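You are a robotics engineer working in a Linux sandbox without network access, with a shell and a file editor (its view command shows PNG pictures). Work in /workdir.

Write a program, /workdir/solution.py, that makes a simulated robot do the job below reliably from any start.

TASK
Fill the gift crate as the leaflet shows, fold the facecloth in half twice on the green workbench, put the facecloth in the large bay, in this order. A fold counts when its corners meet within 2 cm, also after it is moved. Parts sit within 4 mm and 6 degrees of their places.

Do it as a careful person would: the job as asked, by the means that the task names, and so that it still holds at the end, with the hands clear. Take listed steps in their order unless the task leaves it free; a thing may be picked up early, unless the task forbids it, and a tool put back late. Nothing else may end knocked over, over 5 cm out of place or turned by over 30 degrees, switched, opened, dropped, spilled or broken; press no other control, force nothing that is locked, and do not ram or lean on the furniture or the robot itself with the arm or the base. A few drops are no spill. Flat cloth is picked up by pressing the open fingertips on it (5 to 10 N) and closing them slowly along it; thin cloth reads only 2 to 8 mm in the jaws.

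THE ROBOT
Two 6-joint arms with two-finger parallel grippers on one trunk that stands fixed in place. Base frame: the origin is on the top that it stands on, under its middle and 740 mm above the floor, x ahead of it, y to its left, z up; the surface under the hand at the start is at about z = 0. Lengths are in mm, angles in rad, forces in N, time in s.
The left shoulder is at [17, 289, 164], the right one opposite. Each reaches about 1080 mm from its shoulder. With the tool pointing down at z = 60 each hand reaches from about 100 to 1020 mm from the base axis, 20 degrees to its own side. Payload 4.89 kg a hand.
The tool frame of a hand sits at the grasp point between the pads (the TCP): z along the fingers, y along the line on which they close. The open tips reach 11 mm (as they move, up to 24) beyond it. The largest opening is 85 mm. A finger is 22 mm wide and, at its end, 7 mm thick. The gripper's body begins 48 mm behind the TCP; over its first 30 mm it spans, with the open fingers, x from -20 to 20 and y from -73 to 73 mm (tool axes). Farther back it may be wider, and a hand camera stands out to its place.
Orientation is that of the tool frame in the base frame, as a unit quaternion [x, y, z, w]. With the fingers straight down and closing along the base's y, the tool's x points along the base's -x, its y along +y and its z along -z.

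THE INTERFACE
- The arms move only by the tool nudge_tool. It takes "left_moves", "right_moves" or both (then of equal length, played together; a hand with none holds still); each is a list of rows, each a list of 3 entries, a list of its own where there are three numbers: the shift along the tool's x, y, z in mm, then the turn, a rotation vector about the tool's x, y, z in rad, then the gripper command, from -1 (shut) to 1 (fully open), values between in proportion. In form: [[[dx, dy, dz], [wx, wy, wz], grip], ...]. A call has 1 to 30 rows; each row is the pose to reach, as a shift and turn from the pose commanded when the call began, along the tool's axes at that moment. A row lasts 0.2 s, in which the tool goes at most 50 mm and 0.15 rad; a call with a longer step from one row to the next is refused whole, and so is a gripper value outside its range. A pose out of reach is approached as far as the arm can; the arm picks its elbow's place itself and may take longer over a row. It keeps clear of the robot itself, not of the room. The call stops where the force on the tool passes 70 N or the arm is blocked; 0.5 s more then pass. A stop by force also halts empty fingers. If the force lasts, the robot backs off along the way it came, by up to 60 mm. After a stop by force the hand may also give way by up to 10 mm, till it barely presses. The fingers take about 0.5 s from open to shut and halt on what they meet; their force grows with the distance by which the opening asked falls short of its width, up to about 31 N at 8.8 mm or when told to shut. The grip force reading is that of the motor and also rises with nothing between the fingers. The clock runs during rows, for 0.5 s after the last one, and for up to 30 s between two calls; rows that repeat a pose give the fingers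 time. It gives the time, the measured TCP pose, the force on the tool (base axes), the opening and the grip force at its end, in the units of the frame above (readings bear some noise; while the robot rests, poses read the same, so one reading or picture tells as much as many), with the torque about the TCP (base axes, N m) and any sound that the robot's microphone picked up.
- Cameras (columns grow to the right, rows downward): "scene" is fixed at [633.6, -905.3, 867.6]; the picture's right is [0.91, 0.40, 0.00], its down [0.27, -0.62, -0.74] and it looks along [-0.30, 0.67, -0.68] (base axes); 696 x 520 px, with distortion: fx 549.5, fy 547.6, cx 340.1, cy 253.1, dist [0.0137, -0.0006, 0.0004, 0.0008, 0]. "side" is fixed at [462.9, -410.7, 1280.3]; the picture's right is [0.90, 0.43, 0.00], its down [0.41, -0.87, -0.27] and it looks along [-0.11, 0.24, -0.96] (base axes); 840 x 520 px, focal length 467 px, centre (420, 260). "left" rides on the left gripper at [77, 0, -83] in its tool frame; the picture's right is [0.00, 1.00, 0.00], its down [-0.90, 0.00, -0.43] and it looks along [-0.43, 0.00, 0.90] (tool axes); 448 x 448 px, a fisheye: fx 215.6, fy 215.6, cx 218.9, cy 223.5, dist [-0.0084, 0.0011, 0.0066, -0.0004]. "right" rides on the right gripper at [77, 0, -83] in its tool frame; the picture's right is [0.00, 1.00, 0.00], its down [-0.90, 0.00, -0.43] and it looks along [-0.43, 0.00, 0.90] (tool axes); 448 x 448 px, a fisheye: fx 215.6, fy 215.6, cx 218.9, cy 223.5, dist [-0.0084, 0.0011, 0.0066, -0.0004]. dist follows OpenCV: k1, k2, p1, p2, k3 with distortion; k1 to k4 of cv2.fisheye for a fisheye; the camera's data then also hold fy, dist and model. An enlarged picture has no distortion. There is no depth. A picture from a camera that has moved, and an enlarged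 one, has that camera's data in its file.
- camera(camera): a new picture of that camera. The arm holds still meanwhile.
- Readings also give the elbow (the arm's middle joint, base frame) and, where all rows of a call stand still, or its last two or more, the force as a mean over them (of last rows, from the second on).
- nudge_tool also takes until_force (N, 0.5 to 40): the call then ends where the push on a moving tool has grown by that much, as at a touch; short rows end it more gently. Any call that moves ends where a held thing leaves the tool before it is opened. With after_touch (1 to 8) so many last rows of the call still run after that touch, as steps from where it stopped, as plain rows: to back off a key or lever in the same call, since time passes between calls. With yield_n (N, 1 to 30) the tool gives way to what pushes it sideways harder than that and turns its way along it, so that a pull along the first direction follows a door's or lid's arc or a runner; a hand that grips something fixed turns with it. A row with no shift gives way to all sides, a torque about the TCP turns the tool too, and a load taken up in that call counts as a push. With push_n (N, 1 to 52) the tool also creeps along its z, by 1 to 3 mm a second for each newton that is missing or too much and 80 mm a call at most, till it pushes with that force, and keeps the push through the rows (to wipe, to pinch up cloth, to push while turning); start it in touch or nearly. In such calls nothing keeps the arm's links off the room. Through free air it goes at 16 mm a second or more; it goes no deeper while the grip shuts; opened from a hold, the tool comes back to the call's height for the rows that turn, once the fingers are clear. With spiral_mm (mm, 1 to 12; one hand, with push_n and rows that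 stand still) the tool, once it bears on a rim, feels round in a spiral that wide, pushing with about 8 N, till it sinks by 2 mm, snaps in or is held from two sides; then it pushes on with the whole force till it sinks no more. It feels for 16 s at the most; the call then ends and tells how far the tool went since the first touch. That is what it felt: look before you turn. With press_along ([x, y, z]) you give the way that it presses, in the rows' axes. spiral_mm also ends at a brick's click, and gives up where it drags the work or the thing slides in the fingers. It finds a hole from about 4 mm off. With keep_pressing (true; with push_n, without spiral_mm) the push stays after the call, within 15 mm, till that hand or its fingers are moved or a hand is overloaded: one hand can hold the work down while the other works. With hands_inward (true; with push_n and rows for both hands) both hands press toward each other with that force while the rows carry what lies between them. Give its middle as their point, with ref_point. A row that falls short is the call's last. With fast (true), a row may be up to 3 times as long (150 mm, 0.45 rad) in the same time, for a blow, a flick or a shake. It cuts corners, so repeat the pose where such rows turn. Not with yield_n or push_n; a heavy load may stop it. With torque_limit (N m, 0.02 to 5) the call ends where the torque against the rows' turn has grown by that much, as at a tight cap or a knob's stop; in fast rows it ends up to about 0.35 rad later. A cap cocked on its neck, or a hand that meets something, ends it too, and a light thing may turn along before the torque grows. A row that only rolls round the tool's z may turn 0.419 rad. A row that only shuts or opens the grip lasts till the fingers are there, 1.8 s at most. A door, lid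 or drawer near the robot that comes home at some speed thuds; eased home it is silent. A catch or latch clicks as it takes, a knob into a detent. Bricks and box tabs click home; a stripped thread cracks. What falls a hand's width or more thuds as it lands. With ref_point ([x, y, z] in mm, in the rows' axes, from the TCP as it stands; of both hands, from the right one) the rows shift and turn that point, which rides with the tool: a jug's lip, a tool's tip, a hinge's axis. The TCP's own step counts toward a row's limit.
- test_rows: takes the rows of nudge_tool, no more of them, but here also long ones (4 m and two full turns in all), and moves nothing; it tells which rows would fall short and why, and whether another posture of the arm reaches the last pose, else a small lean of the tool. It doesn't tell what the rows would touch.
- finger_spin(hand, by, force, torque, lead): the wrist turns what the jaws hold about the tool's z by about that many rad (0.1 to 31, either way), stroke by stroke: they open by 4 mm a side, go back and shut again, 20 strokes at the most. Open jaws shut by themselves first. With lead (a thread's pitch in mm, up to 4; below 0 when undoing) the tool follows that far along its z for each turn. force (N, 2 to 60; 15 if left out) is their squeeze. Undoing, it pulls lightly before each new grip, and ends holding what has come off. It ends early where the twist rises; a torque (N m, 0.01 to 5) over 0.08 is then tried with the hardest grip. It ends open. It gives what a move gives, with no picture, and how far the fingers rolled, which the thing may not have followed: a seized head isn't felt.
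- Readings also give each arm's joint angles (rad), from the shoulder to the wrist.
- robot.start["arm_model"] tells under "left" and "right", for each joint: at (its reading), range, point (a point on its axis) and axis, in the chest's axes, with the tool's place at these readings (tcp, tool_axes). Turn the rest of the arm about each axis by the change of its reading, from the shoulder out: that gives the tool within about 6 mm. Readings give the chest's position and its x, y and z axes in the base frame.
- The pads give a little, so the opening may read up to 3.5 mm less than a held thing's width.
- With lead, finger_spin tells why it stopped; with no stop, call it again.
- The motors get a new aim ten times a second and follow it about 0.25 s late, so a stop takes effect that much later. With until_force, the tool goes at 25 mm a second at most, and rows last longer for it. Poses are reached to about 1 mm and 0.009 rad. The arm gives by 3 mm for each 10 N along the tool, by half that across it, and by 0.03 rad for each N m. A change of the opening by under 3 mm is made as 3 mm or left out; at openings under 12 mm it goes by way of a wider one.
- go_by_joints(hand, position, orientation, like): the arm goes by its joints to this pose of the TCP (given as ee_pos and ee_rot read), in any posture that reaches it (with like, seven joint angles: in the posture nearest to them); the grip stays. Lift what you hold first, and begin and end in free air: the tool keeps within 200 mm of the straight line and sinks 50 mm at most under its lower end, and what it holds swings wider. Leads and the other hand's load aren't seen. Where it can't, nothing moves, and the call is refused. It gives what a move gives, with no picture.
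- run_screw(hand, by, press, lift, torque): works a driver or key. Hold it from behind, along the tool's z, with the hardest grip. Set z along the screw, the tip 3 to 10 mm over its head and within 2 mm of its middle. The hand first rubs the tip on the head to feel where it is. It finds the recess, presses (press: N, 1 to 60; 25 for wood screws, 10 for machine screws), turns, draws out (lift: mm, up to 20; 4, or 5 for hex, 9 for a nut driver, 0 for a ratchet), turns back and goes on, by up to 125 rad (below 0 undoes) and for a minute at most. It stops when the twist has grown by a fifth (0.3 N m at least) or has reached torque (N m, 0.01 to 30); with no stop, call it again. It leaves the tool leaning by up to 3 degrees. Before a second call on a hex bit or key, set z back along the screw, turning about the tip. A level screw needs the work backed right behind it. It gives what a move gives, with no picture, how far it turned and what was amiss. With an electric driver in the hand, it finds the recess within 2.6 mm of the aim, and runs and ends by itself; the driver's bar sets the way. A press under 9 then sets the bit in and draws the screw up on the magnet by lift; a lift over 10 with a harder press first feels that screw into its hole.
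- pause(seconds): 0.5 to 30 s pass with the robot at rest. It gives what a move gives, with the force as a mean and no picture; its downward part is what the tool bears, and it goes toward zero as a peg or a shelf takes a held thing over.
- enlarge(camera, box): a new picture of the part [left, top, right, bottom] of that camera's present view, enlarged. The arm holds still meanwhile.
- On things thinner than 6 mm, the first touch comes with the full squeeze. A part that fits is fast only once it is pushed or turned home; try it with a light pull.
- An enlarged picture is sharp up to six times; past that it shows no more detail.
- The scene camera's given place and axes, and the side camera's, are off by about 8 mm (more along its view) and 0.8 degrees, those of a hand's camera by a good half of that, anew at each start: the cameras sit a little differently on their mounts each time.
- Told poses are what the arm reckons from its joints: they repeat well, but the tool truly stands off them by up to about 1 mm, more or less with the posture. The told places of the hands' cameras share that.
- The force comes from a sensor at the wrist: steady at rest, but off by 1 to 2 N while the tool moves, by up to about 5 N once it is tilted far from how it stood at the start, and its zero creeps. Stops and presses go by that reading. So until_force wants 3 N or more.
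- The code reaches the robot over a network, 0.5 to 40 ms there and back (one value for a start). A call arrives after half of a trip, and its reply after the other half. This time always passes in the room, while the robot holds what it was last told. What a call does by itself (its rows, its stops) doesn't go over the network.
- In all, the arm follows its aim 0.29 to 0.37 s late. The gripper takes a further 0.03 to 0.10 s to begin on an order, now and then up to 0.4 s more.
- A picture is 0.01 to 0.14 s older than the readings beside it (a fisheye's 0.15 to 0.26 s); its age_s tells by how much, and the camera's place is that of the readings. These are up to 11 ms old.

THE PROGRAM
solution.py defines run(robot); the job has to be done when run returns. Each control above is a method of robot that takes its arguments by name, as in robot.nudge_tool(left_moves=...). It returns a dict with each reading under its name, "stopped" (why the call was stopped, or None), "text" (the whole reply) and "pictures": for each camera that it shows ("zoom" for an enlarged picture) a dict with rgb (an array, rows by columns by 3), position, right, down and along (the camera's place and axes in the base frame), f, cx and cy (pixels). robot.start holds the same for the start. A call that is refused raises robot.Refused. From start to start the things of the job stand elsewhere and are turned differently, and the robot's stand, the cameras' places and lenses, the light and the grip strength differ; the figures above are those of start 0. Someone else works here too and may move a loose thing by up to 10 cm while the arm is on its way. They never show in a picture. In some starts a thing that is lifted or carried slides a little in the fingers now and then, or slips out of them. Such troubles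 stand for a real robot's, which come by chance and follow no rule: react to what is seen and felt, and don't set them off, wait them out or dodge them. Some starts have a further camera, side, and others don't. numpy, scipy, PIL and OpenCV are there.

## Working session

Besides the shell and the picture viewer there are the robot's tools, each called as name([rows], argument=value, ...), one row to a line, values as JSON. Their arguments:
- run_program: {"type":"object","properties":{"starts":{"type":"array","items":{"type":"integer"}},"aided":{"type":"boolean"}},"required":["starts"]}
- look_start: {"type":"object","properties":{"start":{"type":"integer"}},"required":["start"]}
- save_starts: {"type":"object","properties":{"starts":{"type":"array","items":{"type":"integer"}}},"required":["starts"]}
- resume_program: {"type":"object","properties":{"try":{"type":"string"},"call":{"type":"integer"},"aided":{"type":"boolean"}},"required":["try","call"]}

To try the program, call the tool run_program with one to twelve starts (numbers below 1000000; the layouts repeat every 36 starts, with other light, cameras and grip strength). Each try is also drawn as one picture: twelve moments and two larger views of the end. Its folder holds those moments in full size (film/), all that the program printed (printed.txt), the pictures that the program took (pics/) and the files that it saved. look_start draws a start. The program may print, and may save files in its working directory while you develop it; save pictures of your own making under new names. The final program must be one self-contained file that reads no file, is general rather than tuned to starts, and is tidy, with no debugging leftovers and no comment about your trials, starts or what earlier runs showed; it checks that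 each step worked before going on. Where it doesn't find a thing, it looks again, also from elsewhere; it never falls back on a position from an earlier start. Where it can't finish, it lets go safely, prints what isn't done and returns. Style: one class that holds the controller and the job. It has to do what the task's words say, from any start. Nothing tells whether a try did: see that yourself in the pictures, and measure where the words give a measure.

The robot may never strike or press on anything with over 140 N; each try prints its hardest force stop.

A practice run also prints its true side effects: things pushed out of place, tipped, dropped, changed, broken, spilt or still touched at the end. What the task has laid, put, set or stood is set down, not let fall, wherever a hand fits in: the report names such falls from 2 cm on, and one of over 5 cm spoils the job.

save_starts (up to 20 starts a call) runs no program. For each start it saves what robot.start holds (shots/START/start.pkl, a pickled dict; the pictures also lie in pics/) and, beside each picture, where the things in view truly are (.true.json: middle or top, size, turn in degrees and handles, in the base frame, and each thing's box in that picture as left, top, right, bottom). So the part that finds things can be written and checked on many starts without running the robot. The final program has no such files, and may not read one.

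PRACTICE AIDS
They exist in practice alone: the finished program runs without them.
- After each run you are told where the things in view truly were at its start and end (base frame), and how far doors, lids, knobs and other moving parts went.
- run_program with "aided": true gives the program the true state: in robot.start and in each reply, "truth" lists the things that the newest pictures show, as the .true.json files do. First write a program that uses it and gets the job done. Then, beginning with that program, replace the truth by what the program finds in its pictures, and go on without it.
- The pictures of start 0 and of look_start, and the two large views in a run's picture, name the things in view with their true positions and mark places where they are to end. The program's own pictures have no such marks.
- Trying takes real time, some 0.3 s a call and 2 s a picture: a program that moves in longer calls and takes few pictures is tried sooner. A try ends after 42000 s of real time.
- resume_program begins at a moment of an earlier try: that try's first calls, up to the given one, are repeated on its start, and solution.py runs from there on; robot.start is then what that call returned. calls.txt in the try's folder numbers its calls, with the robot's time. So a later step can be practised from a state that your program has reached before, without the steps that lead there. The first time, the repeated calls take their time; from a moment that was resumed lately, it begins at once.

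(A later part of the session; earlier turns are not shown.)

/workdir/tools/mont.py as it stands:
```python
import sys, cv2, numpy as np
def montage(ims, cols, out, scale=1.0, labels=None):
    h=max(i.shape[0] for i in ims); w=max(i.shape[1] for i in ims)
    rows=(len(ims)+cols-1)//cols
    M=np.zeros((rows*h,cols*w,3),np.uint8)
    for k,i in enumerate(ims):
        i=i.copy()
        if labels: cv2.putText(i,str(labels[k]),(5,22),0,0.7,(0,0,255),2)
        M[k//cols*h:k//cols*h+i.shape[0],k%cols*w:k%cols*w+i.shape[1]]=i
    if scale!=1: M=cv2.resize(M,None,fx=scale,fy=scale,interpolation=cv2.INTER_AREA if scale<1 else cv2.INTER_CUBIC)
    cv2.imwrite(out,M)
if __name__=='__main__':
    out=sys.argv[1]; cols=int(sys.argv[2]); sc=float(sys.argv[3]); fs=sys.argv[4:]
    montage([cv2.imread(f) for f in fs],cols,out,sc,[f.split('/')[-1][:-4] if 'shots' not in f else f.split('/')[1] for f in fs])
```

```bash
cd /workdir && cat parts/35_parts.py parts/90_job.py
```

```text
    # ------------------------------------------------------------------ taking parts

    def grips(self, thing):
        """The ways to hold a part: place and axes of the tool in the part's frame, its width there, a merit."""
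        kind, (x, y, z), ways = thing["kind"], np.eye(3), []
        if kind in DIVIDERS:
            length, thickness, height = DIVIDERS[kind]
            for sign in (1.0, -1.0):
                for along in (0.0, 50.0, -50.0, 92.0, -92.0) if kind == "long" else (0.0,):
                    ways.append((along * x + sign * (height - 22.0) * z, -sign * z, y, 2 * thickness, -abs(along) / 4))
                if kind == "long":
                    ways += [(along * x + sign * (thickness + 0.4) * y, -sign * y, x, 11.0, -15.0) for along in (75.0, -75.0)]
                else:
                    ways.append((-sign * (thickness - 0.7) * y, -sign * y, x, 2 * length, -15.0))
                    ways.append((sign * (length - 20.0) * x, -sign * x, y, 2 * thickness, -15.0))
        else:
            radius, _, neck, cap_radius, height = BOTTLES[kind]
            for angle in np.arange(0.0, np.pi, np.pi / 8):
                across, tips = self.heading(angle), (height / 2 - min(height - neck - 0.5, 17.0)) * z
                ways += [(tips, -self.turn(swing * across) @ z, across, 2 * cap_radius, -20.0 * abs(swing)) for swing in (0.0, 0.4, -0.4)]
                ways.append(((18.0 - height / 2) * z, z, self.heading(angle), 2 * radius, -15.0))
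            down = self.unit(-thing["axes"][2] * [1.0, 1.0, 0.0] + [1e-6, 0.0, 0.0])
            for foot, swing in itertools.product((0.25, 0.15, 0.4), (0.0, 0.3, -0.3)):
                way = self.turn(swing * z) @ down
                ways.append(((foot - 0.5) * height * z + 8.0 * way, way, np.cross(z, way), 2 * radius,
                             -15.0 - 20.0 * abs(foot - 0.25) - 10.0 * abs(swing)))
        return [{"place": tips - self.tip_reach(width) * way, "axes": np.c_[np.cross(sign * across, way), sign * across, way],
                 "width": width, "merit": merit} for tips, way, across, width, merit in ways for sign in (1.0, -1.0)]

    def grip_pose(self, hand, thing, grip):
        return self.pose_of(hand, self.placed(thing, grip["place"]), thing["axes"] @ grip["axes"])

    def backed(self, pose, distance):
        return self.shifted(pose, -distance * self.axes(pose)[:, 2])

    def plan_pick(self, name, hands=HANDS[::-1]):
        """The best hand, grip and opening for a loose part, and how much room they leave."""
        thing, best = self.things[name], {"room": -1000.0, "merit": -np.inf}
        for hand, grip in itertools.product(hands, self.grips(thing)):
            pose = self.grip_pose(hand, thing, grip)
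            ease = (grip["merit"] - 10.0 * np.linalg.norm(pose[3:5]) - 1.5 * abs(self.twist(hand, pose))
                    - np.linalg.norm(pose[:3] - self.base(hand)) / 50.0
                    - 8.0 * sum(np.abs((pose - other) * [1, 1, 1, 100, 100, 50]).max() < 25.0 for other in self.tried))
            if np.linalg.norm(pose[3:5]) > 0.75 or ease + 43.0 < best["merit"]:
                continue
            for spare in (24.0, 12.0):
                room = min(self.clearance(hand, self.backed(pose, back), grip["width"] + spare, (name,)) for back in (0.0, 40.0, 85.0))
                merit = ease + 3.0 * min(room, 8.0) + 0.3 * min(room, 30.0) + 0.4 * spare
                if merit > best["merit"]:
                    best = dict(grip, hand=hand, pose=pose, gap=grip["width"] + spare, room=room, merit=merit)
                if room > 8.0 or room < -100.0:
                    break
        return best

    def pick(self, kind):
        """Look closely at a loose part of this kind, take it and lift it. Gives the hand that holds it."""
        if not self.loose(kind):
            self.survey()
        if not self.loose(kind):
            raise RuntimeError(f"the {NAMES[kind]} was not found")
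        name = max(self.loose(kind), key=lambda name: self.plan_pick(name)["merit"])
        self.make_room([name])
        plan, thing = self.plan_pick(name), self.things[name]
        if plan["room"] < -2.0:
            self.note(name, None)
            raise RuntimeError(f"there is no room to take the {NAMES[kind]}")
        hand = plan["hand"]
        pose = plan["pose"]
        self.tried.append(pose)
        level = 310.0 if kind == "long" else 250.0
        eyes = [np.r_[thing["place"][:2], level + rise] for rise in (0.0, 60.0)]
        views = self.look_from(hand, eyes, self.corners(thing), 35.0, [pose[5], pose[5] + 1.57, pose[5] - 1.57])
        for last in (False, True):
            if last:
                self.travel(hand, self.backed(self.grip_pose(hand, thing, plan), 85.0), gap=plan["gap"])
                views.append(self.look(hand, self.corners(thing), 30.0))
            if views:
                thing = self.settled(thing, views, 8.0 if last else 12.0)
                if self.fit(thing, views[-1:], 4.0, SLACK_NEAR)["support"] < 0.45:
                    self.note(name, None)
                    self.survey()
                    raise RuntimeError(f"the {NAMES[kind]} is no longer where it was seen")
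                self.note(name, thing)
        pose = self.grip_pose(hand, thing, plan)
        self.take(hand, thing, plan, pose)
        self.note(name, None)
        self.go(hand, self.shifted(self.pose(hand), UP * 25.0), step=8.0)
        self.go(hand, self.shifted(self.pose(hand), UP * 85.0), step=25.0)
        self.check_hold(hand)
        return hand

    def take(self, hand, thing, grip, pose):
        """Close in on a thing and shut the fingers on it."""
        self.go(hand, self.backed(pose, grip.get("depth", 34.0)), step=25.0)
        if self.corners(thing)[:, 2].max() < 35.0 and thing["kind"] in DIVIDERS:
            self.move(hand, self.backed(pose, -8.0), step=2.5, until_force=4.0)
            self.back_off(hand, 0.5)
            missed = np.linalg.norm(self.pose(hand)[:3] - pose[:3]) > 6.0
        else:
            missed = not self.move(hand, pose, step=5.0, until_force=5.0) and np.linalg.norm(self.pose(hand)[:3] - pose[:3]) > 5.0
        if missed:
            raise RuntimeError(f"the fingers met something on their way to the {NAMES[thing['kind']]}")
        self.set_gap(hand, max(grip["width"] - 4.0, 0.0), rows=3)
        self.set_gap(hand, 0.0)
        if not grip["width"] - 4.5 < self.opening(hand) < grip["width"] + 3.0 or self.opening(hand) < 1.0:
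            self.set_gap(hand, grip["gap"])
            raise RuntimeError(f"the fingers did not get the {NAMES[thing['kind']]}")
        place, axes = self.tool(hand)
        squared = self.turn(np.cross(axes.T @ thing["axes"] @ grip["axes"][:, 1], [0.0, 1.0, 0.0])) @ axes.T @ thing["axes"]
        pinch = (self.placed(thing, grip["place"]) - place) @ axes * [1.0, 0.0, 1.0]
        self.held[hand] = dict(self.thing(thing["kind"], pinch - squared @ grip["place"], squared), width=self.opening(hand))

    def back_off(self, hand, distance):
        """From a touch, back along the tool till it presses no more, and that much farther."""
        pressing = max(-np.dot(self.now[hand + "_force"], self.tool(hand)[1][:, 2]), 0.0)
        self.move(hand, self.backed(self.pose(hand), distance + min(0.03 * pressing, 1.0)))

    def check_hold(self, hand):
        held = self.held[hand]
        if self.opening(hand) < max(held["width"] - 8.0, min(0.4 * held["width"], 1.2)):
            self.held[hand] = None
            raise RuntimeError(f"the {NAMES[held['kind']]} slipped out of the fingers")

    def carried(self, hand, pose=None):
        """The held thing in the base frame, with the tool where it is or at a pose."""
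        place, axes = self.tool(hand) if pose is None else (pose[:3], self.axes(pose))
        held = self.held[hand]
        return dict(held, place=place + axes @ held["place"], axes=axes @ held["axes"])

    def note_carried(self, hand, thing):
        place, axes = self.tool(hand)
        self.held[hand].update(place=(thing["place"] - place) @ axes, axes=axes.T @ thing["axes"])

    def holding_pose(self, hand, place, axes):
        """The pose of the tool that brings its held thing to this place and these axes."""
        tool_axes = axes @ self.held[hand]["axes"].T
        return self.pose_of(hand, place - tool_axes @ self.held[hand]["place"], tool_axes)

    def let_go(self, hand, spare=14.0, back=70.0):
        self.gap[hand] = max(self.opening(hand) - 2.0, 0.0)
        self.set_gap(hand, min(self.opening(hand) + spare, FULL_GAP), rows=3)
        self.held[hand] = None
        self.go(hand, self.backed(self.pose(hand), back), step=18.0)

    # ------------------------------------------------------------------ turning a part upright

    def plan_hand_over(self, giver):
        """Poses of both hands at which the other one can take the held part by its top."""
        taker, held, best = self.other(giver), self.held[giver], {"merit": -np.inf}
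        grips = [grip for grip in self.grips(held) if grip["merit"] == 0.0]
        across = held["axes"].T[:, 1]
        if held["kind"] in BOTTLES:
            grips = sorted(grips, key=lambda grip: -abs(grip["axes"][:, 1] @ across))[:2]
        middle = self.things["crate"]["place"][1]
        leans = [(0.0, 0.0)] + [self.lean_to(self.heading(way), angle) for angle in (0.5, 0.8, 1.2, 1.57) for way in np.arange(8) * np.pi / 4]
        for grip, lean, yaw, x in itertools.product(grips, leans, np.arange(8) * np.pi / 4, (560.0, 480.0)):
            taking = self.unwound(taker, self.at([x, middle - 40.0, 300.0], None, yaw, lean))
            axes = self.axes(taking) @ grip["axes"].T
            giving = self.holding_pose(giver, taking[:3] - axes @ grip["place"], axes)
            ease = -sum(8.0 * (pose[3:5] @ pose[3:5]) + 2.0 * abs(self.twist(hand, pose))
                        for hand, pose in ((giver, giving), (taker, taking)))
            if ease + 40.0 < best["merit"]:
                continue
            room = min(self.clearance(giver, giving), self.clearance(taker, taking), self.clearance(taker, self.backed(taking, 90.0)))
            if room > 15.0:
                room = min(room, self.arms_apart({giver: giving, taker: taking}, 40.0, fingers=False))
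                if room > 5.0 and min(room, 40.0) + ease > best["merit"]:
                    best = dict(grip, merit=min(room, 40.0) + ease, giving=giving, gap=grip["width"] + 30.0)
        return best

    def hand_over(self, giver):
        """Pass a part that was taken lying to the other hand, which takes it by its top."""
        taker, plan = self.other(giver), self.plan_hand_over(giver)
        if "giving" not in plan:
            raise RuntimeError("the hands cannot reach each other")
        self.park(taker)
        self.travel(giver, plan["giving"])
        self.check_hold(giver)
        self.travel(taker, self.backed(self.grip_pose(taker, self.carried(giver), plan), 110.0), gap=plan["gap"])
        self.fit_carried(giver, [self.look(hand, self.corners(self.carried(giver)), 25.0) for hand in HANDS])
        thing = self.carried(giver)
        self.take(taker, thing, plan, self.grip_pose(taker, thing, plan))
        self.let_go(giver, 20.0, 90.0)
        self.check_hold(taker)
        self.park(giver)
        return taker

    # ------------------------------------------------------------------ seating parts

    def seating_pose(self, hand, step, way, lift=0.0):
        """The pose that holds the part at its place, or so much above it, in one of its alike ways round."""
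        goal, held = self.goal(step, lift), self.held[hand]
        if step[0] in BOTTLES:
            across = self.bearing(held["axes"][1])
            axes = goal["axes"] @ self.turn(UP * ((0.0, np.pi, 0.5, np.pi - 0.5)[way] - across))
        else:
            axes = goal["axes"] @ np.diag([(1, 1, 1), (-1, -1, 1), (1, -1, -1), (-1, 1, -1)][way])
        return self.holding_pose(hand, goal["place"], axes)

    def plan_seating(self, hand, step):
        """The best way round for the held part; None if this hold allows none."""
        best = (-np.inf, None)
        for way in range(4):
            pose = self.seating_pose(hand, step, way)
            room = min(self.clearance(hand, self.shifted(pose, UP * lift), self.opening(hand) + 12.0, load=False) for lift in (0.0, 60.0, 120.0))
            merit = min(room, 6.0) - 2.0 * abs(self.twist(hand, pose)) - 3.0 * (way > 1)
            if room > 0.5 and np.linalg.norm(pose[3:5]) < 0.8 and merit > best[0]:
                best = (merit, way)
        return best[1]

    def post_watcher(self, hand, step, way):
        """Bring the other hand to where its camera sees the crate and the part over it from the side."""
        watcher, place = self.other(hand), self.goal(step, 30.0)["place"]
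        side = 1.0 if watcher == "left" else -1.0
        eyes = [place + 290.0 * self.heading(side * angle) + UP * height for height in (220.0, 290.0) for angle in (0.9, 1.15, 0.65, 1.45)]
        beside = [self.seating_pose(hand, step, way, lift) for lift in (0.0, 70.0, 150.0)]
        pose = self.vantage(watcher, eyes, np.r_[self.rim(), [place + UP * 60.0] * 6], beside=beside)
        if pose is None:
            raise RuntimeError("there is no place to watch the crate from")
        if np.abs((self.pose(watcher) - pose) * [1, 1, 1, 100, 100, 100]).max() > 5.0:
            self.travel(watcher, pose, gap=FULL_GAP)

    def aligned_views(self, hand, points):
        """Close views of both hands on these points, the other hand's made to agree with this one's on the crate."""
        lookers = (hand, self.other(hand))
        wide = [self.look(looker, self.rim(), 15.0) for looker in lookers]
        crates = [self.fit(self.things["crate"], [view], 10.0, SLACK_COARSE) for view in wide]
        if min(crate["support"] for crate in crates) < 0.5:
            crates[1] = self.find_crate(wide[1:])
            crates[0] = self.fit(crates[1], wide[:1], 10.0, SLACK_COARSE)
            if min(crate["support"] for crate in crates) < 0.4:
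                self.go(hand, self.shifted(self.pose(hand), UP * 100.0))
                self.park(hand)
                self.find_crate_again(self.other(hand))
                raise RuntimeError("the crate is no longer where it was seen")
        self.note("crate", crates[0])
        views = [self.look(looker, points, 12.0 + np.ptp(points, axis=0).max() / 14) for looker in lookers]
        swing = crates[0]["axes"] @ crates[1]["axes"].T
        shift = crates[0]["place"] - swing @ crates[1]["place"]
        views[1].update(place=shift + swing @ views[1]["place"], axes=swing @ views[1]["axes"],
                        tool=(shift + swing @ views[1]["tool"][0], swing @ views[1]["tool"][1]))
        return views

    def fit_carried(self, hand, views):
        """Find the held part in views. Between the pads it can only slide and swing."""
        thing, (place, axes) = self.carried(hand), self.tool(hand)
        slack = (8.0, 3.0, 8.0, 0.001, 0.2, 0.01 if thing["kind"] == "long" else 0.001)
        fits = [self.fit(thing, views, 6.0, slack, frame=axes)]
        if fits[0]["support"] < 0.7:
            for sag, swing in itertools.product((0.0, 9.0), (0.0, 0.15, -0.15, 0.35, -0.35)):
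                swung = self.turn(swing * axes[:, 1])
                guess = dict(thing, place=place + swung @ (thing["place"] - place) - sag * UP, axes=swung @ thing["axes"])
                fits.append(self.fit(guess, views, 12.0, slack, frame=axes))
        thing = max(fits, key=lambda thing: thing["support"] + 0.05 * (thing is fits[0]))
        thing = self.fit(self.slid(thing, views), views, 3.0, slack, frame=axes)
        if thing["support"] > 0.3:
            self.note_carried(hand, thing)
        return thing["support"] > 0.3

    def measure_carried(self, hand):
        """See how the held part stands to the crate."""
        self.check_hold(hand)
        if not self.fit_carried(hand, self.aligned_views(hand, self.corners(self.carried(hand)))):
            raise RuntimeError(f"the {NAMES[self.held[hand]['kind']]} cannot be made out in the fingers")

    def seat(self, hand, step, way):
        """Line the held part up over its place, lower it to the crate's floor and let go."""
        kind, low = step[0], CRATE_RIM - CRATE_FLOOR + 4.0
        self.post_watcher(hand, step, way)
        self.travel(hand, self.seating_pose(hand, step, way, 100.0 if kind in BOTTLES else 62.0))
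        self.measure_carried(hand)
        for attempt in range(4):
            for _ in range(3):
                goal = self.seating_pose(hand, step, way, low)
                self.go(hand, self.at(goal, max(goal[2] + 3.0, self.pose(hand)[2] - 5.0), goal[5], goal[3:5]), goal, step=15.0)
                if kind in BOTTLES and not attempt:
                    break
                self.go_exactly(hand, goal)
                self.measure_carried(hand)
                goal = self.seating_pose(hand, step, way, low)
                if np.abs(self.corners(self.carried(hand, goal)) - self.corners(self.carried(hand))).max() < 2.0:
                    break
            self.go_exactly(hand, goal)
            if self.lower(hand, step, way):
                break
            self.withdraw(hand, step, way)
        else:
            raise RuntimeError(f"the {NAMES[kind]} does not go into its place")
        self.let_go(hand, 12.0, 100.0)

    def lower(self, hand, step, way):
        """Lower the part, a divider feeling for its slots; True if it reaches the crate's floor."""
        floor, across = self.seating_pose(hand, step, way)[2], self.tool(hand)[1][:, 1]
        unloaded = across @ self.now[hand + "_torque"]

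        def sink(level, force, step):
            pose = self.pose(hand)
            return self.move(hand, self.at(pose, level, pose[5], pose[3:5]), step=step, until_force=force)

        for radius in (1.5, 1.5, 2.0, 2.0, 2.5, None) if step[0] in DIVIDERS else ():
            free = sink(floor + SLOT_TOP - CRATE_FLOOR - 4.5, 3.5, 1.2)
            if free and abs(across @ self.now[hand + "_torque"] - unloaded) < 0.12:
                break
            if radius is None:
                return False
            self.rub(hand, radius, 0.0 if free else 1.2, radius / 100.0 * (step[0] == "long"))
        sink(floor - 5.0, 6.0, 2.5)
        return self.pose(hand)[2] < floor + 2.5

    def rub(self, hand, radius, press, swing):
        """Press lightly and go round, then to and fro about the vertical: what finds its slot drops in and stays."""
        pose = self.shifted(self.pose(hand), -press * UP)
        path = [self.shifted(pose, radius * min(1.0, angle / 4.0 + 0.2) * self.heading(angle)) for angle in np.linspace(0.0, 10.0, 16)]
        path += [pose + [0.0, 0.0, 0.0, 0.0, 0.0, swing * np.sin(angle)] for angle in np.linspace(0.0, 2 * np.pi, 11 if swing else 1)]
        self.move(hand, *path, pose)

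    def withdraw(self, hand, step, way):
        """Set a part level that has not gone home, so that it does not jam, and lift it out."""
        self.measure_carried(hand)
        levels = np.sort(self.corners(self.carried(hand))[:, 2])
        lift = levels[3] - CRATE_FLOOR if step[0] in DIVIDERS else 0.0
        level, pose = self.seating_pose(hand, step, way, lift), self.pose(hand)
        self.go(hand, self.at(pose, max(level[2], pose[2]), pose[5], level[3:5]), step=4.0)
        pose = self.pose(hand)
        self.go(hand, self.at(pose, self.seating_pose(hand, step, way, CRATE_RIM + 5.0)[2], pose[5], pose[3:5]), step=8.0)
        self.measure_carried(hand)

    def in_place(self, hand, step):
        """Whether a part that has been let go is seen at its place."""
        goal = dict(self.goal(step), **{"hidden below": CRATE_RIM - 2.0})
        views = self.aligned_views(hand, self.corners(goal))
        goal.update(self.goal(step))
        thing = self.fit(goal, views, 5.0, SLACK_NEAR)
        top = UP * (goal["place"][2] - CRATE_FLOOR - self.things["crate"]["place"][2])
        return thing["support"] > 0.3 and np.abs(self.placed(thing, top) - self.placed(goal, top)).max() < 3.5

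    def fill(self, step):
        """Get one part into its place."""
        self.tried = []
        for _ in range(6):
            try:
                hand = next((hand for hand in HANDS if self.held[hand]), None) or self.pick(step[0])
                if self.plan_seating(hand, step) is None:
                    hand = self.hand_over(hand)
                way = self.plan_seating(hand, step)
                if way is None:
                    raise RuntimeError(f"the {NAMES[step[0]]} cannot be held over its place")
                self.seat(hand, step, way)
                if not self.in_place(hand, step):
                    raise RuntimeError(f"the {NAMES[step[0]]} is not seen in its place")
                self.seated.append(step)
                self.note("crate", self.things["crate"])
                return
            except RuntimeError as trouble:
                self.recover(trouble)
        raise RuntimeError(f"the {NAMES[step[0]]} is not in its place")

    def recover(self, trouble):
        """After a step that went wrong: see what the hands still hold, and lift them clear."""
        print("Trying again:", trouble)
        for hand in HANDS:
            try:
                if self.held[hand]:
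                    self.check_hold(hand)
            except RuntimeError:
                pass
            pose = self.pose(hand)
            if pose[2] < 170.0:
                self.move(hand, self.backed(pose, 40.0), self.at(self.backed(pose, 40.0), 200.0, pose[5], pose[3:5]), step=20.0)

    # ------------------------------------------------------------------ the leaflet

    def make_room(self, names):
        """Slide the leaflet aside if it stands in the way of an arm that has to take these parts."""
        leaflet, cloud = self.things["leaflet"], self.obstacles["leaflet"]
        rooms = [self.plan_pick(name)["room"] for name in names]
        self.note("leaflet", None)
        plans = [self.plan_pick(name) for name in names] if min(rooms, default=9.0) < 8.0 else []
        self.note("leaflet", leaflet)
        if not any(room < min(plan["room"], 8.0) - 2.0 for room, plan in zip(rooms, plans)):
            return
        arms = np.concatenate([self.arm_spheres(plan["hand"], self.backed(plan["pose"], back), plan["gap"])
                               for plan in plans if "pose" in plan for back in (0.0, 85.0)])
        for shift in sorted(itertools.product((0.0, -25.0, 25.0), np.arange(30.0, 200.0, 20.0), [0.0]), key=np.linalg.norm):
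            if (cdist(arms[:, :3], cloud + shift) - arms[:, 3:]).min() > 14.0 and self.leaflet_fits(np.array(shift)):
                if self.slide_leaflet(np.array(shift)):
                    return

    def leaflet_fits(self, shift):
        """Whether the leaflet's foot meets nothing on its way."""
        leaflet = self.things["leaflet"]
        others = np.concatenate([cloud for name, cloud in self.obstacles.items() if name != "leaflet"])

        def apart(share):
            local = (others[others[:, 2] < 45.0] - leaflet["place"] - share * shift) @ leaflet["axes"]
            return (np.abs(local[:, :2]) - [LEAFLET_FACE[0][0], LEAFLET_HALF]).max(axis=1).min()

        return min(apart(share) for share in (0.25, 0.5, 0.75, 1.0)) > min(apart(0.0) - 2.0, 10.0)

    def slide_leaflet(self, shift):
        """Take the leaflet by its top edge and slide it over the bench. False if neither hand can."""
        leaflet, best = self.things["leaflet"], (-np.inf, None)
        (front, foot), (back, top) = LEAFLET_FACE
        down = self.unit([front - back, 0.0, foot - top])
        normal = np.cross(down, [0.0, 1.0, 0.0])
        for hand, y, swing, sign in itertools.product(HANDS, np.arange(-180.0, 181.0, 45.0), (0.0, 0.5, -0.5), (1.0, -1.0)):
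            way = self.turn(swing * normal) @ down
            grip = {"place": np.array([back, y, top]) + 24.0 * down - 24.0 * way, "axes": np.c_[np.cross(sign * normal, way), sign * normal, way]}
            pose = self.grip_pose(hand, leaflet, grip)
            rooms = [self.clearance(hand, self.backed(pose, distance), only_arm=True) for distance in (0.0, 80.0)]
            self.note("leaflet", dict(leaflet, place=leaflet["place"] + shift))
            rooms += [self.clearance(hand, self.backed(self.shifted(pose, shift), distance), only_arm=True) for distance in (0.0, 80.0)]
            self.note("leaflet", leaflet)
            merit = (min(*rooms, 22.0) - abs(y) / 60.0 - 4.0 * abs(swing) - abs(self.twist(hand, pose))
                     - max(np.linalg.norm(pose[:3] - self.base(hand)) - 450.0, 0.0) / 50.0)
            if min(rooms) > 8.0 and merit > best[0]:
                best = (merit, (hand, pose))
        if best[1] is None:
            return False
        hand, pose = best[1]
        self.travel(hand, self.backed(pose, 80.0), gap=50.0)
        self.go(hand, pose, step=15.0)
        self.set_gap(hand, 0.0, rows=6)
        pose = self.pose(hand)
        self.move(hand, self.shifted(pose, UP * 1.5), self.shifted(pose, shift + UP * 1.5), self.shifted(pose, shift), step=10.0)
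        self.note("leaflet", dict(leaflet, place=leaflet["place"] + self.pose(hand)[:3] * [1, 1, 0] - pose[:3] * [1, 1, 0]))
        self.set_gap(hand, 40.0, rows=3)
        self.go(hand, self.backed(self.pose(hand), 80.0), step=20.0)
        self.measure_leaflet(hand)
        return True

    # ------------------------------------------------------------------ the job

    def prepare(self):
        """Set the cameras right and learn where everything is."""
        for hand in HANDS:
            self.balance(self.as_view(self.start["pictures"][hand], hand))
        self.right_arms()
        self.overview()
        self.calibrate("left")
        self.measure_leaflet("left")
        self.park("left")
        self.calibrate("right")

    def fill_crate(self):
        self.survey()
        home = self.things["leaflet"]["place"]
        self.make_room(self.loose())
        for step in STEPS:
            self.fill(step)
        shift = (home - self.things["leaflet"]["place"]) * [1.0, 1.0, 0.0]
        if np.linalg.norm(shift) > 20.0:
            self.slide_leaflet(shift)
```

```bash
cd /workdir && cat parts/40_cloth.py exp/debug.py exp/c1.py tools/build.sh tools/res.py; grep -E "PRINT|Error|SOUND|END|STOP" runs/014_start7/log.txt | cut -c1-200 | head -40
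```

```text
    # ------------------------------------------------------------------ seeing the cloth

    @staticmethod
    def tint(view):
        """Per pixel the logarithms of red over green, of blue over green and of the brightness."""
        if "tint" not in view:
            logs = np.log(cv2.GaussianBlur(view["rgb"].astype(np.float32), (0, 0), 0.7) + 8.0)
            view["tint"] = np.dstack([logs[..., 0] - logs[..., 1], logs[..., 2] - logs[..., 1], logs.mean(axis=2)])
        return view["tint"]

    def cloth_outline(self, view, level=5.0):
        """The outline of the cloth on a level, anticlockwise in steps of 2 mm; None if there is none."""
        red, blue, _ = np.moveaxis(self.tint(view), 2, 0)
        mask = ((red > 0.16) & (blue > -0.1) & (red + 1.5 * blue > 0.2)).astype(np.uint8)
        contours = cv2.findContours(cv2.morphologyEx(mask, cv2.MORPH_OPEN, np.ones((2, 2))),
                                    cv2.RETR_EXTERNAL, cv2.CHAIN_APPROX_NONE)[0]
        if not contours:
            return None
        outline = self.on_level(view, max(contours, key=cv2.contourArea)[:, 0], level)[:, :2]
        if cv2.contourArea(outline.astype(np.float32), True) < 0:
            outline = outline[::-1]
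        outline = ndimage.gaussian_filter1d(outline, 1.2, axis=0, mode="wrap")
        closed = np.r_[outline, outline[:1]]
        run = np.r_[0.0, np.cumsum(np.linalg.norm(np.diff(closed, axis=0), axis=1))]
        return np.stack([np.interp(np.arange(0.0, run[-1], 2.0), run, closed[:, k]) for k in (0, 1)], axis=1)

    @staticmethod
    def inner_angles(outline, steps):
        ahead, behind = np.roll(outline, -steps, axis=0) - outline, np.roll(outline, steps, axis=0) - outline
        return (np.arctan2(behind[:, 1], behind[:, 0]) - np.arctan2(ahead[:, 1], ahead[:, 0])) % (2 * np.pi)

    def cloth_tips(self, outline):
        """The pointed places of an outline."""
        angles = (self.inner_angles(outline, 7) + self.inner_angles(outline, 15)) / 2
        tips = []
        for index in np.flatnonzero((angles == ndimage.minimum_filter1d(angles, 21, mode="wrap")) & (angles < 2.35)):
            sides = outline[[(index + 22) % len(outline), index - 22]] - outline[index]
            inward = self.unit(np.r_[self.unit(sides[0]) + self.unit(sides[1]), 0.0])
            tips.append({"index": index, "point": np.r_[outline[index], 0.0], "inward": inward, "angle": angles[index]})
        return tips


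import pickle, builtins, traceback, time, functools
_f = open('log.txt', 'w') if __name__ != 'solution' else None
def fmt(x):
    if isinstance(x, (np.ndarray, float, np.floating)): return np.round(x, 2).tolist()
    if isinstance(x, dict) and 'place' in x and 'kind' in x:
        return '%s@%s z%s yaw%.1f sup%.2f' % (x['kind'], np.round(x['place'], 1).tolist(), np.round(x['axes'][:, 2], 3).tolist(), np.degrees(np.arctan2(x['axes'][1, 0], x['axes'][0, 0])), x['support'])
    if isinstance(x, (list, tuple)) and len(x) < 8: return [fmt(y) for y in x]
    if isinstance(x, (str, int, bool, type(None), np.bool_)): return x
    return '..'
def log(*a): builtins.print(*[fmt(x) for x in a], file=_f, flush=True)
def print(*a): log('PRINT', *[str(x) for x in a])
class Dbg(Job):
    def __init__(s, robot):
        s.n = 0; s.calls = 0; s.truth = robot.start.get('truth'); s.tag = ''; s.depth = 0; s.stack = []
        super().__init__(robot)
        pickle.dump(robot.start, open('start.pkl', 'wb'))
    @classmethod
    def resume(cls, robot):
        import base64, zlib
        s = cls.__new__(cls); s.__dict__.update(pickle.loads(zlib.decompress(base64.b64decode(STATE))))
        s.robot = robot; s.n = 0; s.truth = robot.start.get('truth'); s.tag = ''; s.depth = 0; s.stack = []
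        s.now.update(robot.start)
        return s
    def call(s, name, **a):
        r = super().call(name, **a); s.calls += 1
        if r.get('truth'): s.truth = r['truth']
        if r['stopped']: log('  ' * s.depth, 'STOP', s.calls, r['stopped'][r['stopped'].find(':') + 1:][:50], *[x for h in HANDS if h + '_moves' in a for x in (s.pose(h), r[h + '_force'])])
        for l in r['text'].split('\n'):
            if 'sound' in l or 'hear' in l or 'thud' in l: log('SOUND', s.calls, l)
        return r
    def th(s, name):
        T = (s.truth['things'] if isinstance(s.truth, dict) else s.truth) or []
        return [t for t in T if name in t['name']]
    def look(s, hand, points=None, margin=0.0):
        v = super().look(hand, points, margin); s.n += 1
        v['id'] = s.n
        pickle.dump(dict(v, truth=s.truth, mount=dict(s.mount), gain=dict(s.gain), call=s.calls, tag=s.tag or '/'.join(s.stack), things=dict(s.things), held={h: s.held[h] and dict(s.held[h]) for h in HANDS}, seated=list(s.seated), now={k: x for k, x in s.now.items() if k not in ('pictures', 'truth')}), open('v%03d.pkl' % s.n, 'wb'))
        return v
    def note(s, name, thing):
        if thing and not (s.stack and s.stack[-1] in ('make_room', 'slide_leaflet')):
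            T = sorted(s.th(thing['kind']), key=lambda t: np.linalg.norm(np.array(t['centre']) - thing['place']))[:1]
            log('  ' * s.depth, 'note v%d' % s.n, name, thing, *['TRUE %s yaw %s tilt %s' % (t['centre'], t.get('yaw'), t.get('tilt')) for t in T])
        super().note(name, thing)
    def note_carried(s, hand, thing):
        T = sorted(s.th(thing['kind']), key=lambda t: np.linalg.norm(np.array(t['centre']) - thing['place']))[:1]
        log('  ' * s.depth, 'carried v%d' % s.n, thing, 'moved', thing['place'] - s.carried(hand)['place'], 'gap', s.opening(hand), *['TRUE %s yaw %s tilt %s' % (t['centre'], t.get('yaw'), t.get('tilt')) for t in T])
        super().note_carried(hand, thing)
    def set_gap(s, hands, gap, rows=1, **o):
        r = super().set_gap(hands, gap, rows, **o)
        if gap == 0: log('  ' * s.depth, 'shut', *[x for h in ([hands] if isinstance(hands, str) else hands) for x in (s.pose(h), s.opening(h), r[h + '_force'])])
        return r
    def show(s, h, *a): log(s.calls, s.now['time_s'], *a, h, s.pose(h), s.now[h + '_force'], s.opening(h), s.now[h + '_grip_force'])
    def save(s):
        pickle.dump({k: ({a: x for a, x in v.items() if a not in ('pictures', 'truth')} if k == 'now' else v) for k, v in s.__dict__.items() if k not in ('robot', 'start', 'n', 'calls', 'truth', 'tag', 'depth', 'stack')}, open('state%03d.pkl' % s.calls, 'wb'))
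def traced(name):
    f = getattr(Job, name)
    def g(s, *a, **k):
        log('  ' * s.depth + '>', name, 'call', s.calls, 't', s.now['time_s'], *a, *([s.pose(a[0]), s.now[a[0] + '_torque']] if name in ('lower', 'rub') else [])); s.depth += 1; s.stack.append(name)
        if s.depth == 1: s.save()
        try:
            r = f(s, *a, **k)
            if r is not None: log('  ' * s.depth + '=', r)
            return r
        finally: s.depth -= 1; s.stack.pop()
    setattr(Dbg, name, g)
for _n in 'overview calibrate measure_leaflet survey make_room slide_leaflet fill pick take hand_over seat lower rub withdraw in_place find_crate_again'.split():
    if hasattr(Job, _n): traced(_n)

class X(Dbg):
    def top(s, c, tag=''):
        s.tag = tag
        s.move('left', s.over('left', np.r_[c[:2], 0], 480, 0, 0.2), gap=85)
        v = s.look('left', [np.r_[c[:2], 0] + d for d in ([220, 220, 0], [-220, 220, 0], [220, -220, 0], [-220, -220, 0])])
        t = s.th('facecloth')[0]; K = np.array(t['own_corners'])
        log(tag, s.n, 'call', s.calls, s.now['time_s'], K, t['lies_open'], t['top_z'])
        o = s.cloth_outline(v)
        return K, o, s.cloth_tips(o)
    def yaw(s, h, p, a, period=np.pi, near=None):
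        return s.wrap(a, s.outward(h, p) if near is None else near, period)
    def pinch(s, h, p, yaw, gap=55, push=7, rows=5):
        s.move(h, s.at(p, 130, yaw), s.at(p, 45, yaw), gap=gap)
        s.move(h, s.at(p, 5, yaw), until_force=4); z = s.pose(h)[2]
        s.set_gap(h, 0, rows, push_n=push); s.show(h, 'pinch', z)
    def release(s, hs, gap=45):
        s.set_gap(hs, gap, 1)
        s.drive({h: [s.shifted(s.pose(h), [0, 0, 90])] for h in hs}, step=30)
    def single_lay(s, tip, end, u):
        p = tip['point'] + 35 * tip['inward']; a = s.bearing(tip['inward']); y = s.yaw('left', p, a)
        s.pinch('left', p, y)
        y2 = s.wrap(y + s.bearing(-u) - a, s.outward('left', end))
        s.move('left', s.at(p, 200, y), s.at(end - u * 330, 440, y2), step=30)
        s.move('left', s.at(end - u * 330, 385, y2), s.at(end - u * 75, 55, y2), s.at(end - u * 35, 33, y2), step=20)
        s.release(['left'])
    def flatten(s):
        cr = s.th('pine gift crate')[0]['centre']; wb = s.th('green workbench')[0]['top']; cl = np.array(s.th('facecloth')[0]['centre'])
        y0 = cr[1] + 175; X1 = wb[0] + 395; C = np.array([X1 - 210, y0 + 150, 0]); s.C = C
        K, o, tips = s.top(cl, 'heap')
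        for it in range(3):
            m = o.mean(0)
            real = [t for t in tips if np.linalg.norm(K[:, :2] - t['point'][:2], axis=1).min() < 20] or tips
            A = max(real, key=lambda t: np.linalg.norm(t['point'][:2] - m))
            end = np.array([C[0] - 30, y0 - 10, 0])
            s.single_lay(A, end, np.array([0, -1., 0]))
            K, o, tips = s.top(C + [0, 30, 0], 'laid')
            A = min(tips, key=lambda t: np.linalg.norm(t['point'] - end)); ia = np.linalg.norm(K - A['point'], axis=1).argmin()
            cand = [(np.linalg.norm(K[(ia + d) % 4, :2] - t['point'][:2]), i) for d in (1, 3) for i, t in enumerate(tips)]
            if min(cand)[0] > 25: log('no B'); continue
            B = tips[min(cand)[1]]
            pa = A['point'] + 35 * A['inward']; pb = B['point'] + 35 * B['inward']
            body = np.sign(np.cross(B['point'] - A['point'], np.r_[o.mean(0), 0] - A['point'])[2])  # +1: body on the left
            ya = s.yaw('right', pa, s.bearing(A['inward']), 2 * np.pi) ; yb = s.yaw('left', pb, s.bearing(B['inward']))
            s.pinch('right', pa, ya)
            s.pinch('left', pb, yb)
            u = np.array([body, 0, 0.])   # lay direction
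            ya2 = ya + s.wrap(s.bearing(-u + [0, 1, 0]) - s.bearing(A['inward'])); yb2 = yb + s.wrap(s.bearing(-u + [0, -1, 0]) - s.bearing(B['inward']))
            log('body', body, ya, ya2, yb, yb2)
            def two(d, z, w=122, lean=0.0):
                a = C + u * d + [0, -w, 0]
                return s.at(a, z, ya2, s.lean_to(a - s.base('right'), lean)), s.at(C + u * d + [0, w, 0], z, yb2)
            def go(P, step): s.drive({'right': [p[0] for p in P], 'left': [p[1] for p in P]}, step=step)
            L = 0.5 if body < 0 else 0
            go([(s.at(pa, 150, ya), s.at(pb, 150, yb)), two(-60, 350, lean=L), two(-170, 350, lean=L)], 25)
            s.tag = 'hang'; s.look('left'); s.show('left'); s.show('right'); log(np.array(s.th('facecloth')[0]['own_corners']))
            go([two(-170, 295, lean=L), two(85, 55), two(125, 33)], 20)
            s.release(['left', 'right'])
            s.move('right', s.shifted(s.pose('right'), [0, 0, 120]), s.at([450, -250, 330]))
            K, o, tips = s.top(C, 'flat')
            if s.th('facecloth')[0]['lies_open'] > 0.9: return K
        return None
def run(robot):
    s = X(robot); K = s.flatten()
    if K is None: return
    # single arm fold: far edge middle -> near edge middle
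    order = np.argsort(K[:, 0]); a = K[order[2:]].mean(0); b = K[order[:2]].mean(0); u = s.unit((b - a) * [1, 1, 0])
    var = int(robot.start['left_ee_pos'][0]) % 2; log('var', var)
    p = a + u * 30; y = s.yaw('left', p, s.bearing(u) + (np.pi / 2 if var else 0))
    s.pinch('left', p, y, 55 if var else 80)
    q = b - u * 25
    s.move('left', *[s.at(p + (q - p) * (1 - np.cos(t)) / 2, 33 + 85 * np.sin(t), y) for t in np.linspace(0.3, np.pi, 10)], step=15)
    s.release(['left']); s.top(s.C, 'fold')
#!/bin/bash
# build.sh [experiment [state]]  -> solution.py
cd /workdir
if [ -n "$1" ]; then cat $(ls parts/*.py | grep -v 99_run) exp/debug.py ${2:+exp/state.py} exp/$1.py > solution.py; else cat parts/*.py > solution.py; fi
python3 -m py_compile solution.py && wc -l solution.py; date
# res.py run statecall [resumecall]  -> exp/state.py
import sys,pickle,zlib,base64,os,numpy as np
sys.path.insert(0,'/workdir/tools')
from truth import start
run='/workdir/runs/'+sys.argv[1]; st=pickle.load(open(run+'/state%03d.pkl'%int(sys.argv[2]),'rb'))
s0=pickle.load(open(run+'/start.pkl','rb')) if os.path.exists(run+'/start.pkl') else start(int(run.split('start')[1].split('_')[0]))
st['start']={'arm_model':s0['arm_model'],'pictures':{h:dict(s0['pictures'][h],rgb=np.zeros((448,448,3),np.uint8)) for h in ('left','right')}}
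st['calls']=int(sys.argv[-1])
open('/workdir/exp/state.py','w').write('\nSTATE = %r\n'%base64.b64encode(zlib.compress(pickle.dumps(st))).decode())
PRINT Trying again: the long divider was not found
PRINT Trying again: the long divider was not found
PRINT Trying again: the long divider was not found
PRINT Trying again: the long divider was not found
PRINT Trying again: the long divider was not found
PRINT Trying again: the long divider was not found
    raise RuntimeError(f"the {NAMES[step[0]]} is not in its place")
RuntimeError: the long divider is not in its place
END 168 499.1
```

```bash
cd /workdir && cat tools/dev.py tools/vv.py tools/truth.py; grep -n -E "survey|note" runs/014_start7/log.txt | head -40 | cut -c1-200
```

```text
import sys,pickle,glob,types,numpy as np,cv2
sys.path.insert(0,'/workdir/tools')
from truth import *
from mont import montage
np.set_printoptions(precision=2,suppress=True,linewidth=170)
def load():
    src=''.join(open(f).read() for f in sorted(glob.glob('/workdir/parts/*.py')))
    m=types.ModuleType('sol'); open('/tmp/sol_dev.py','w').write(src); exec(compile(src,'/tmp/sol_dev.py','exec'),m.__dict__); return m
S=load()
class Fake:
    def __init__(s,n): s.start=start(n)
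def job(n=0): return S.Job(Fake(n))
def views(run): return [pickle.load(open(f,'rb')) for f in sorted(glob.glob(run+'/v*.pkl'))]
def bgr(v): return np.ascontiguousarray(v['rgb'][:,:,::-1])
def tr(v,name):
    T=v['truth']['things'] if isinstance(v['truth'],dict) else v['truth']
    return [t for t in T if t['name']==name]
def tthing(j,t):
    n=t['name']; a=np.radians(t['yaw']); c=np.array(t['centre'],float); Rz=lambda a:j.turn([0,0,a])
    if 'crate' in n: return j.thing('crate',c*[1,1,0],Rz(a-np.pi/2))
    if 'leaflet' in n: return j.thing('leaflet',c*[1,1,0],Rz(a-np.pi/2))
    if 'divider' in n: return j.thing(n.split()[0],c,Rz(a)@j.turn([np.radians(t['tilt']) if t['tilt']>30 else 0,0,0]))
    return j.thing(n.split()[0],c,np.eye(3))
def draw(j,v,things,im=None,k=1):
    im=cv2.resize(bgr(v),None,fx=k,fy=k,interpolation=cv2.INTER_CUBIC) if im is None else im
    for t in things:
        for P,c in j.shape(t['kind']):
            own,n=j.silhouette(v,t,P)
            for p in j.project(v,j.placed(t,own)): cv2.circle(im,tuple(((p+.5)*k*16-8).astype(int).tolist()),12,(0,0,255) if t['support']>0.5 else (255,0,255),-1,cv2.LINE_AA,4)
    return im
def calibrated(s,run):
    j=job(s); V=views(run); T=pickle.load(open(run+'/truth.pkl','rb')); out={}
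    for h in ('left','right'):
        j.balance(j.as_view(start(s)['pictures'][h],h))
        W=[v for v in V if v['camera']==h and v['tag']=='crate']
        if W: out[h]=j.fit(tthing(j,[t for t in T if 'crate' in t['name']][0]),W,14,S.SLACK_LEVEL,h)
    return j,V,T,out
from dev import *
# vv.py run ncols scale ids...   draws the views with the things known at that time
run='/workdir/runs/'+sys.argv[1]; s=int(run.split('start')[1].split('_')[0]); j=job(s%36 if s>=40 else s); ims=[]
for i in sys.argv[4:]:
    v=pickle.load(open(run+'/v%03d.pkl'%int(i),'rb')); j.mount=v['mount']
    th=[t for n,t in v['things'].items()]
    h=v['held'][v['camera']]
    if h: th.append(dict(h,place=v['tool'][0]+v['tool'][1]@h['place'],axes=v['tool'][1]@h['axes']))
    im=draw(j,v,th) if not i.startswith('0') else bgr(v)
    cv2.putText(im,i+' '+v['camera']+' '+v['tag'].split('/')[-1],(3,16),0,.55,(0,0,255),2); ims.append(im)
montage(ims,int(sys.argv[2]),'/workdir/view/a.png',float(sys.argv[3])); print(ims[0].shape)
import json,pickle
def truth(s):
    T={}
    for c in ['scene','side','left','right']:
        try: J=json.load(open(f'/workdir/shots/{s}/pics/000_{c}.true.json'))['things']
        except: continue
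        for i,t in enumerate(J):
            T[(t['name'],str(t.get('centre',t.get('top'))))]=t
    d={}
    for k,t in T.items(): d.setdefault(t['name'],[]).append(t)
    return d
def start(s): return pickle.load(open(f'/workdir/shots/{s}/start.pkl','rb'))
2:   note v1 crate crate@[567.6, 12.8, 5.3] z[0.0, 0.001, 1.0] yaw2.3 sup0.97 TRUE [570.0, 10.0, 20.0] yaw 92.0 tilt 0
3:   note v1 leaflet leaflet@[216.3, -17.8, 7.1] z[-0.001, 0.003, 1.0] yaw-10.6 sup0.73
5:   note v6 crate crate@[571.4, 10.4, 0.0] z[-0.0, -0.0, 1.0] yaw1.7 sup0.93 TRUE [570.0, 10.0, 20.0] yaw 92.0 tilt 0
7:   note v7 leaflet leaflet@[215.2, -20.6, 0.0] z[0.0, 0.0, 1.0] yaw-11.5 sup0.66
9:   note v12 crate crate@[570.9, 10.0, 0.0] z[-0.0, -0.0, 1.0] yaw1.2 sup0.76 TRUE [570.0, 10.0, 20.0] yaw 92.0 tilt 0
10:> survey call 28 t 44.3
11:   note v15 pink 0 pink@[337.1, -443.2, 46.0] z[0.0, 0.0, 1.0] yaw3.8 sup0.47 TRUE [340.0, -444.0, 42.0] yaw 54.0 tilt 0
12:   note v15 teal 1 teal@[310.2, -356.1, 48.0] z[-0.0, 0.0, 1.0] yaw3.2 sup0.52 TRUE [310.0, -355.0, 48.0] yaw -76.0 tilt 0
13:   note v15 orange 2 orange@[674.5, -313.9, 51.0] z[-0.0, -0.0, 1.0] yaw-10.2 sup0.51 TRUE [673.0, -312.0, 51.0] yaw -95.0 tilt 0
14:   note v15 blue 4 blue@[602.2, -313.1, 39.0] z[-0.0, 0.0, 1.0] yaw3.9 sup0.59 TRUE [600.0, -310.0, 47.0] yaw 180.0 tilt 0
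15:   note v15 short 5 short@[448.3, -241.1, 18.0] z[0.0, 0.0, 1.0] yaw88.1 sup0.50 TRUE [451.0, -240.0, 26.0] yaw 90.0 tilt 0
16:   note v15 short 6 short@[515.9, -241.6, 18.0] z[-0.0, -0.0, 1.0] yaw87.3 sup0.65 TRUE [517.0, -240.0, 26.0] yaw 90.0 tilt 0
17:   note v15 short 7 short@[647.5, -244.1, 18.0] z[0.0, 0.0, 1.0] yaw87.0 sup0.54 TRUE [649.0, -240.0, 26.0] yaw 90.0 tilt 0
18:  > survey call 34 t 54.8
19:     note v22 pink 0 pink@[335.8, -443.5, 42.0] z[0.0, 0.0, 1.0] yaw-5.4 sup0.78 TRUE [340.0, -444.0, 42.0] yaw 54.0 tilt 0
20:     note v22 teal 1 teal@[307.1, -354.3, 48.0] z[0.0, 0.0, 1.0] yaw-5.4 sup0.78 TRUE [310.0, -355.0, 48.0] yaw -76.0 tilt 0
21:     note v22 orange 2 orange@[672.5, -315.7, 51.0] z[-0.0, 0.0, 1.0] yaw-2.2 sup0.61 TRUE [673.0, -312.0, 51.0] yaw -95.0 tilt 0
22:     note v22 purple 3 purple@[606.8, -383.1, 36.0] z[-0.0, 0.0, 1.0] yaw0.9 sup0.60 TRUE [609.0, -380.0, 36.0] yaw 4.0 tilt 0
23:     note v22 blue 4 blue@[598.7, -313.2, 47.0] z[0.0, 0.0, 1.0] yaw7.5 sup0.76 TRUE [600.0, -310.0, 47.0] yaw 180.0 tilt 0
24:     note v22 short 5 short@[515.0, -243.1, 18.0] z[-0.0, 0.0, 1.0] yaw85.8 sup0.55 TRUE [517.0, -240.0, 26.0] yaw 90.0 tilt 0
25:     note v22 short 6 short@[646.5, -244.7, 26.0] z[0.0, 0.0, 1.0] yaw87.1 sup0.55 TRUE [649.0, -240.0, 26.0] yaw 90.0 tilt 0
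29:    > survey call 48 t 87.5
30:       note v25 pink 0 pink@[340.6, -441.1, 50.0] z[-0.0, 0.0, 1.0] yaw-0.6 sup0.56 TRUE [340.0, -444.0, 42.0] yaw 54.0 tilt 0
31:       note v25 teal 1 teal@[305.0, -358.1, 48.0] z[0.0, -0.0, 1.0] yaw-0.9 sup0.48 TRUE [310.0, -355.0, 48.0] yaw -76.0 tilt 0
32:       note v25 orange 2 orange@[673.2, -315.2, 51.0] z[-0.0, 0.0, 1.0] yaw-5.4 sup0.53 TRUE [673.0, -312.0, 51.0] yaw -95.0 tilt 0
33:       note v25 blue 4 blue@[599.4, -312.4, 47.0] z[0.0, 0.0, 1.0] yaw-0.5 sup0.65 TRUE [600.0, -310.0, 47.0] yaw 180.0 tilt 0
34:       note v25 short 5 short@[516.9, -242.5, 22.0] z[-0.0, 0.0, 1.0] yaw87.8 sup0.58 TRUE [517.0, -240.0, 26.0] yaw 90.0 tilt 0
35:       note v25 short 6 short@[451.5, -241.4, 18.0] z[0.0, 0.0, 1.0] yaw90.2 sup0.56 TRUE [451.0, -240.0, 26.0] yaw 90.0 tilt 0
36:       note v25 short 7 short@[648.0, -243.7, 18.0] z[0.0, 0.0, 1.0] yaw86.0 sup0.50 TRUE [649.0, -240.0, 26.0] yaw 90.0 tilt 0
37:       note v25 short 8 short@[585.4, -243.5, 18.0] z[0.001, 0.0, 1.0] yaw95.0 sup0.42 TRUE [583.0, -240.0, 26.0] yaw 90.0 tilt 0
38:      > survey call 54 t 127.5
39:         note v32 pink 0 pink@[336.9, -442.1, 46.0] z[0.0, 0.0, 1.0] yaw-4.3 sup0.62 TRUE [340.0, -444.0, 42.0] yaw 54.0 tilt 0
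40:         note v32 teal 1 teal@[306.6, -354.6, 48.0] z[0.0, -0.0, 1.0] yaw5.4 sup0.66 TRUE [310.0, -355.0, 48.0] yaw -76.0 tilt 0
41:         note v32 orange 2 orange@[672.0, -316.2, 51.0] z[0.0, -0.0, 1.0] yaw10.5 sup0.54 TRUE [673.0, -312.0, 51.0] yaw -95.0 tilt 0
42:         note v32 purple 3 purple@[608.3, -383.9, 36.0] z[-0.0, 0.0, 1.0] yaw-5.3 sup0.57 TRUE [609.0, -380.0, 36.0] yaw 4.0 tilt 0
43:         note v32 blue 4 blue@[600.6, -314.0, 43.0] z[-0.0, 0.0, 1.0] yaw3.0 sup0.67 TRUE [600.0, -310.0, 47.0] yaw 180.0 tilt 0
44:         note v32 short 5 short@[515.7, -242.4, 18.0] z[-0.0, 0.0, 1.0] yaw85.3 sup0.47 TRUE [517.0, -240.0, 26.0] yaw 90.0 tilt 0
45:         note v32 short 6 short@[646.9, -244.8, 22.0] z[0.0, 0.0, 1.0] yaw90.6 sup0.52 TRUE [649.0, -240.0, 26.0] yaw 90.0 tilt 0
48:    > survey call 68 t 157.3
49:       note v35 pink 0 pink@[340.3, -441.7, 50.0] z[-0.0, 0.0, 1.0] yaw4.5 sup0.54 TRUE [340.0, -444.0, 42.0] yaw 54.0 tilt 0
```

```bash
cd /workdir/tools && python3 vv.py 014_start7 4 0.75 8 9 10 11 12 13 14 15
```

```text
(448, 448, 3)
```

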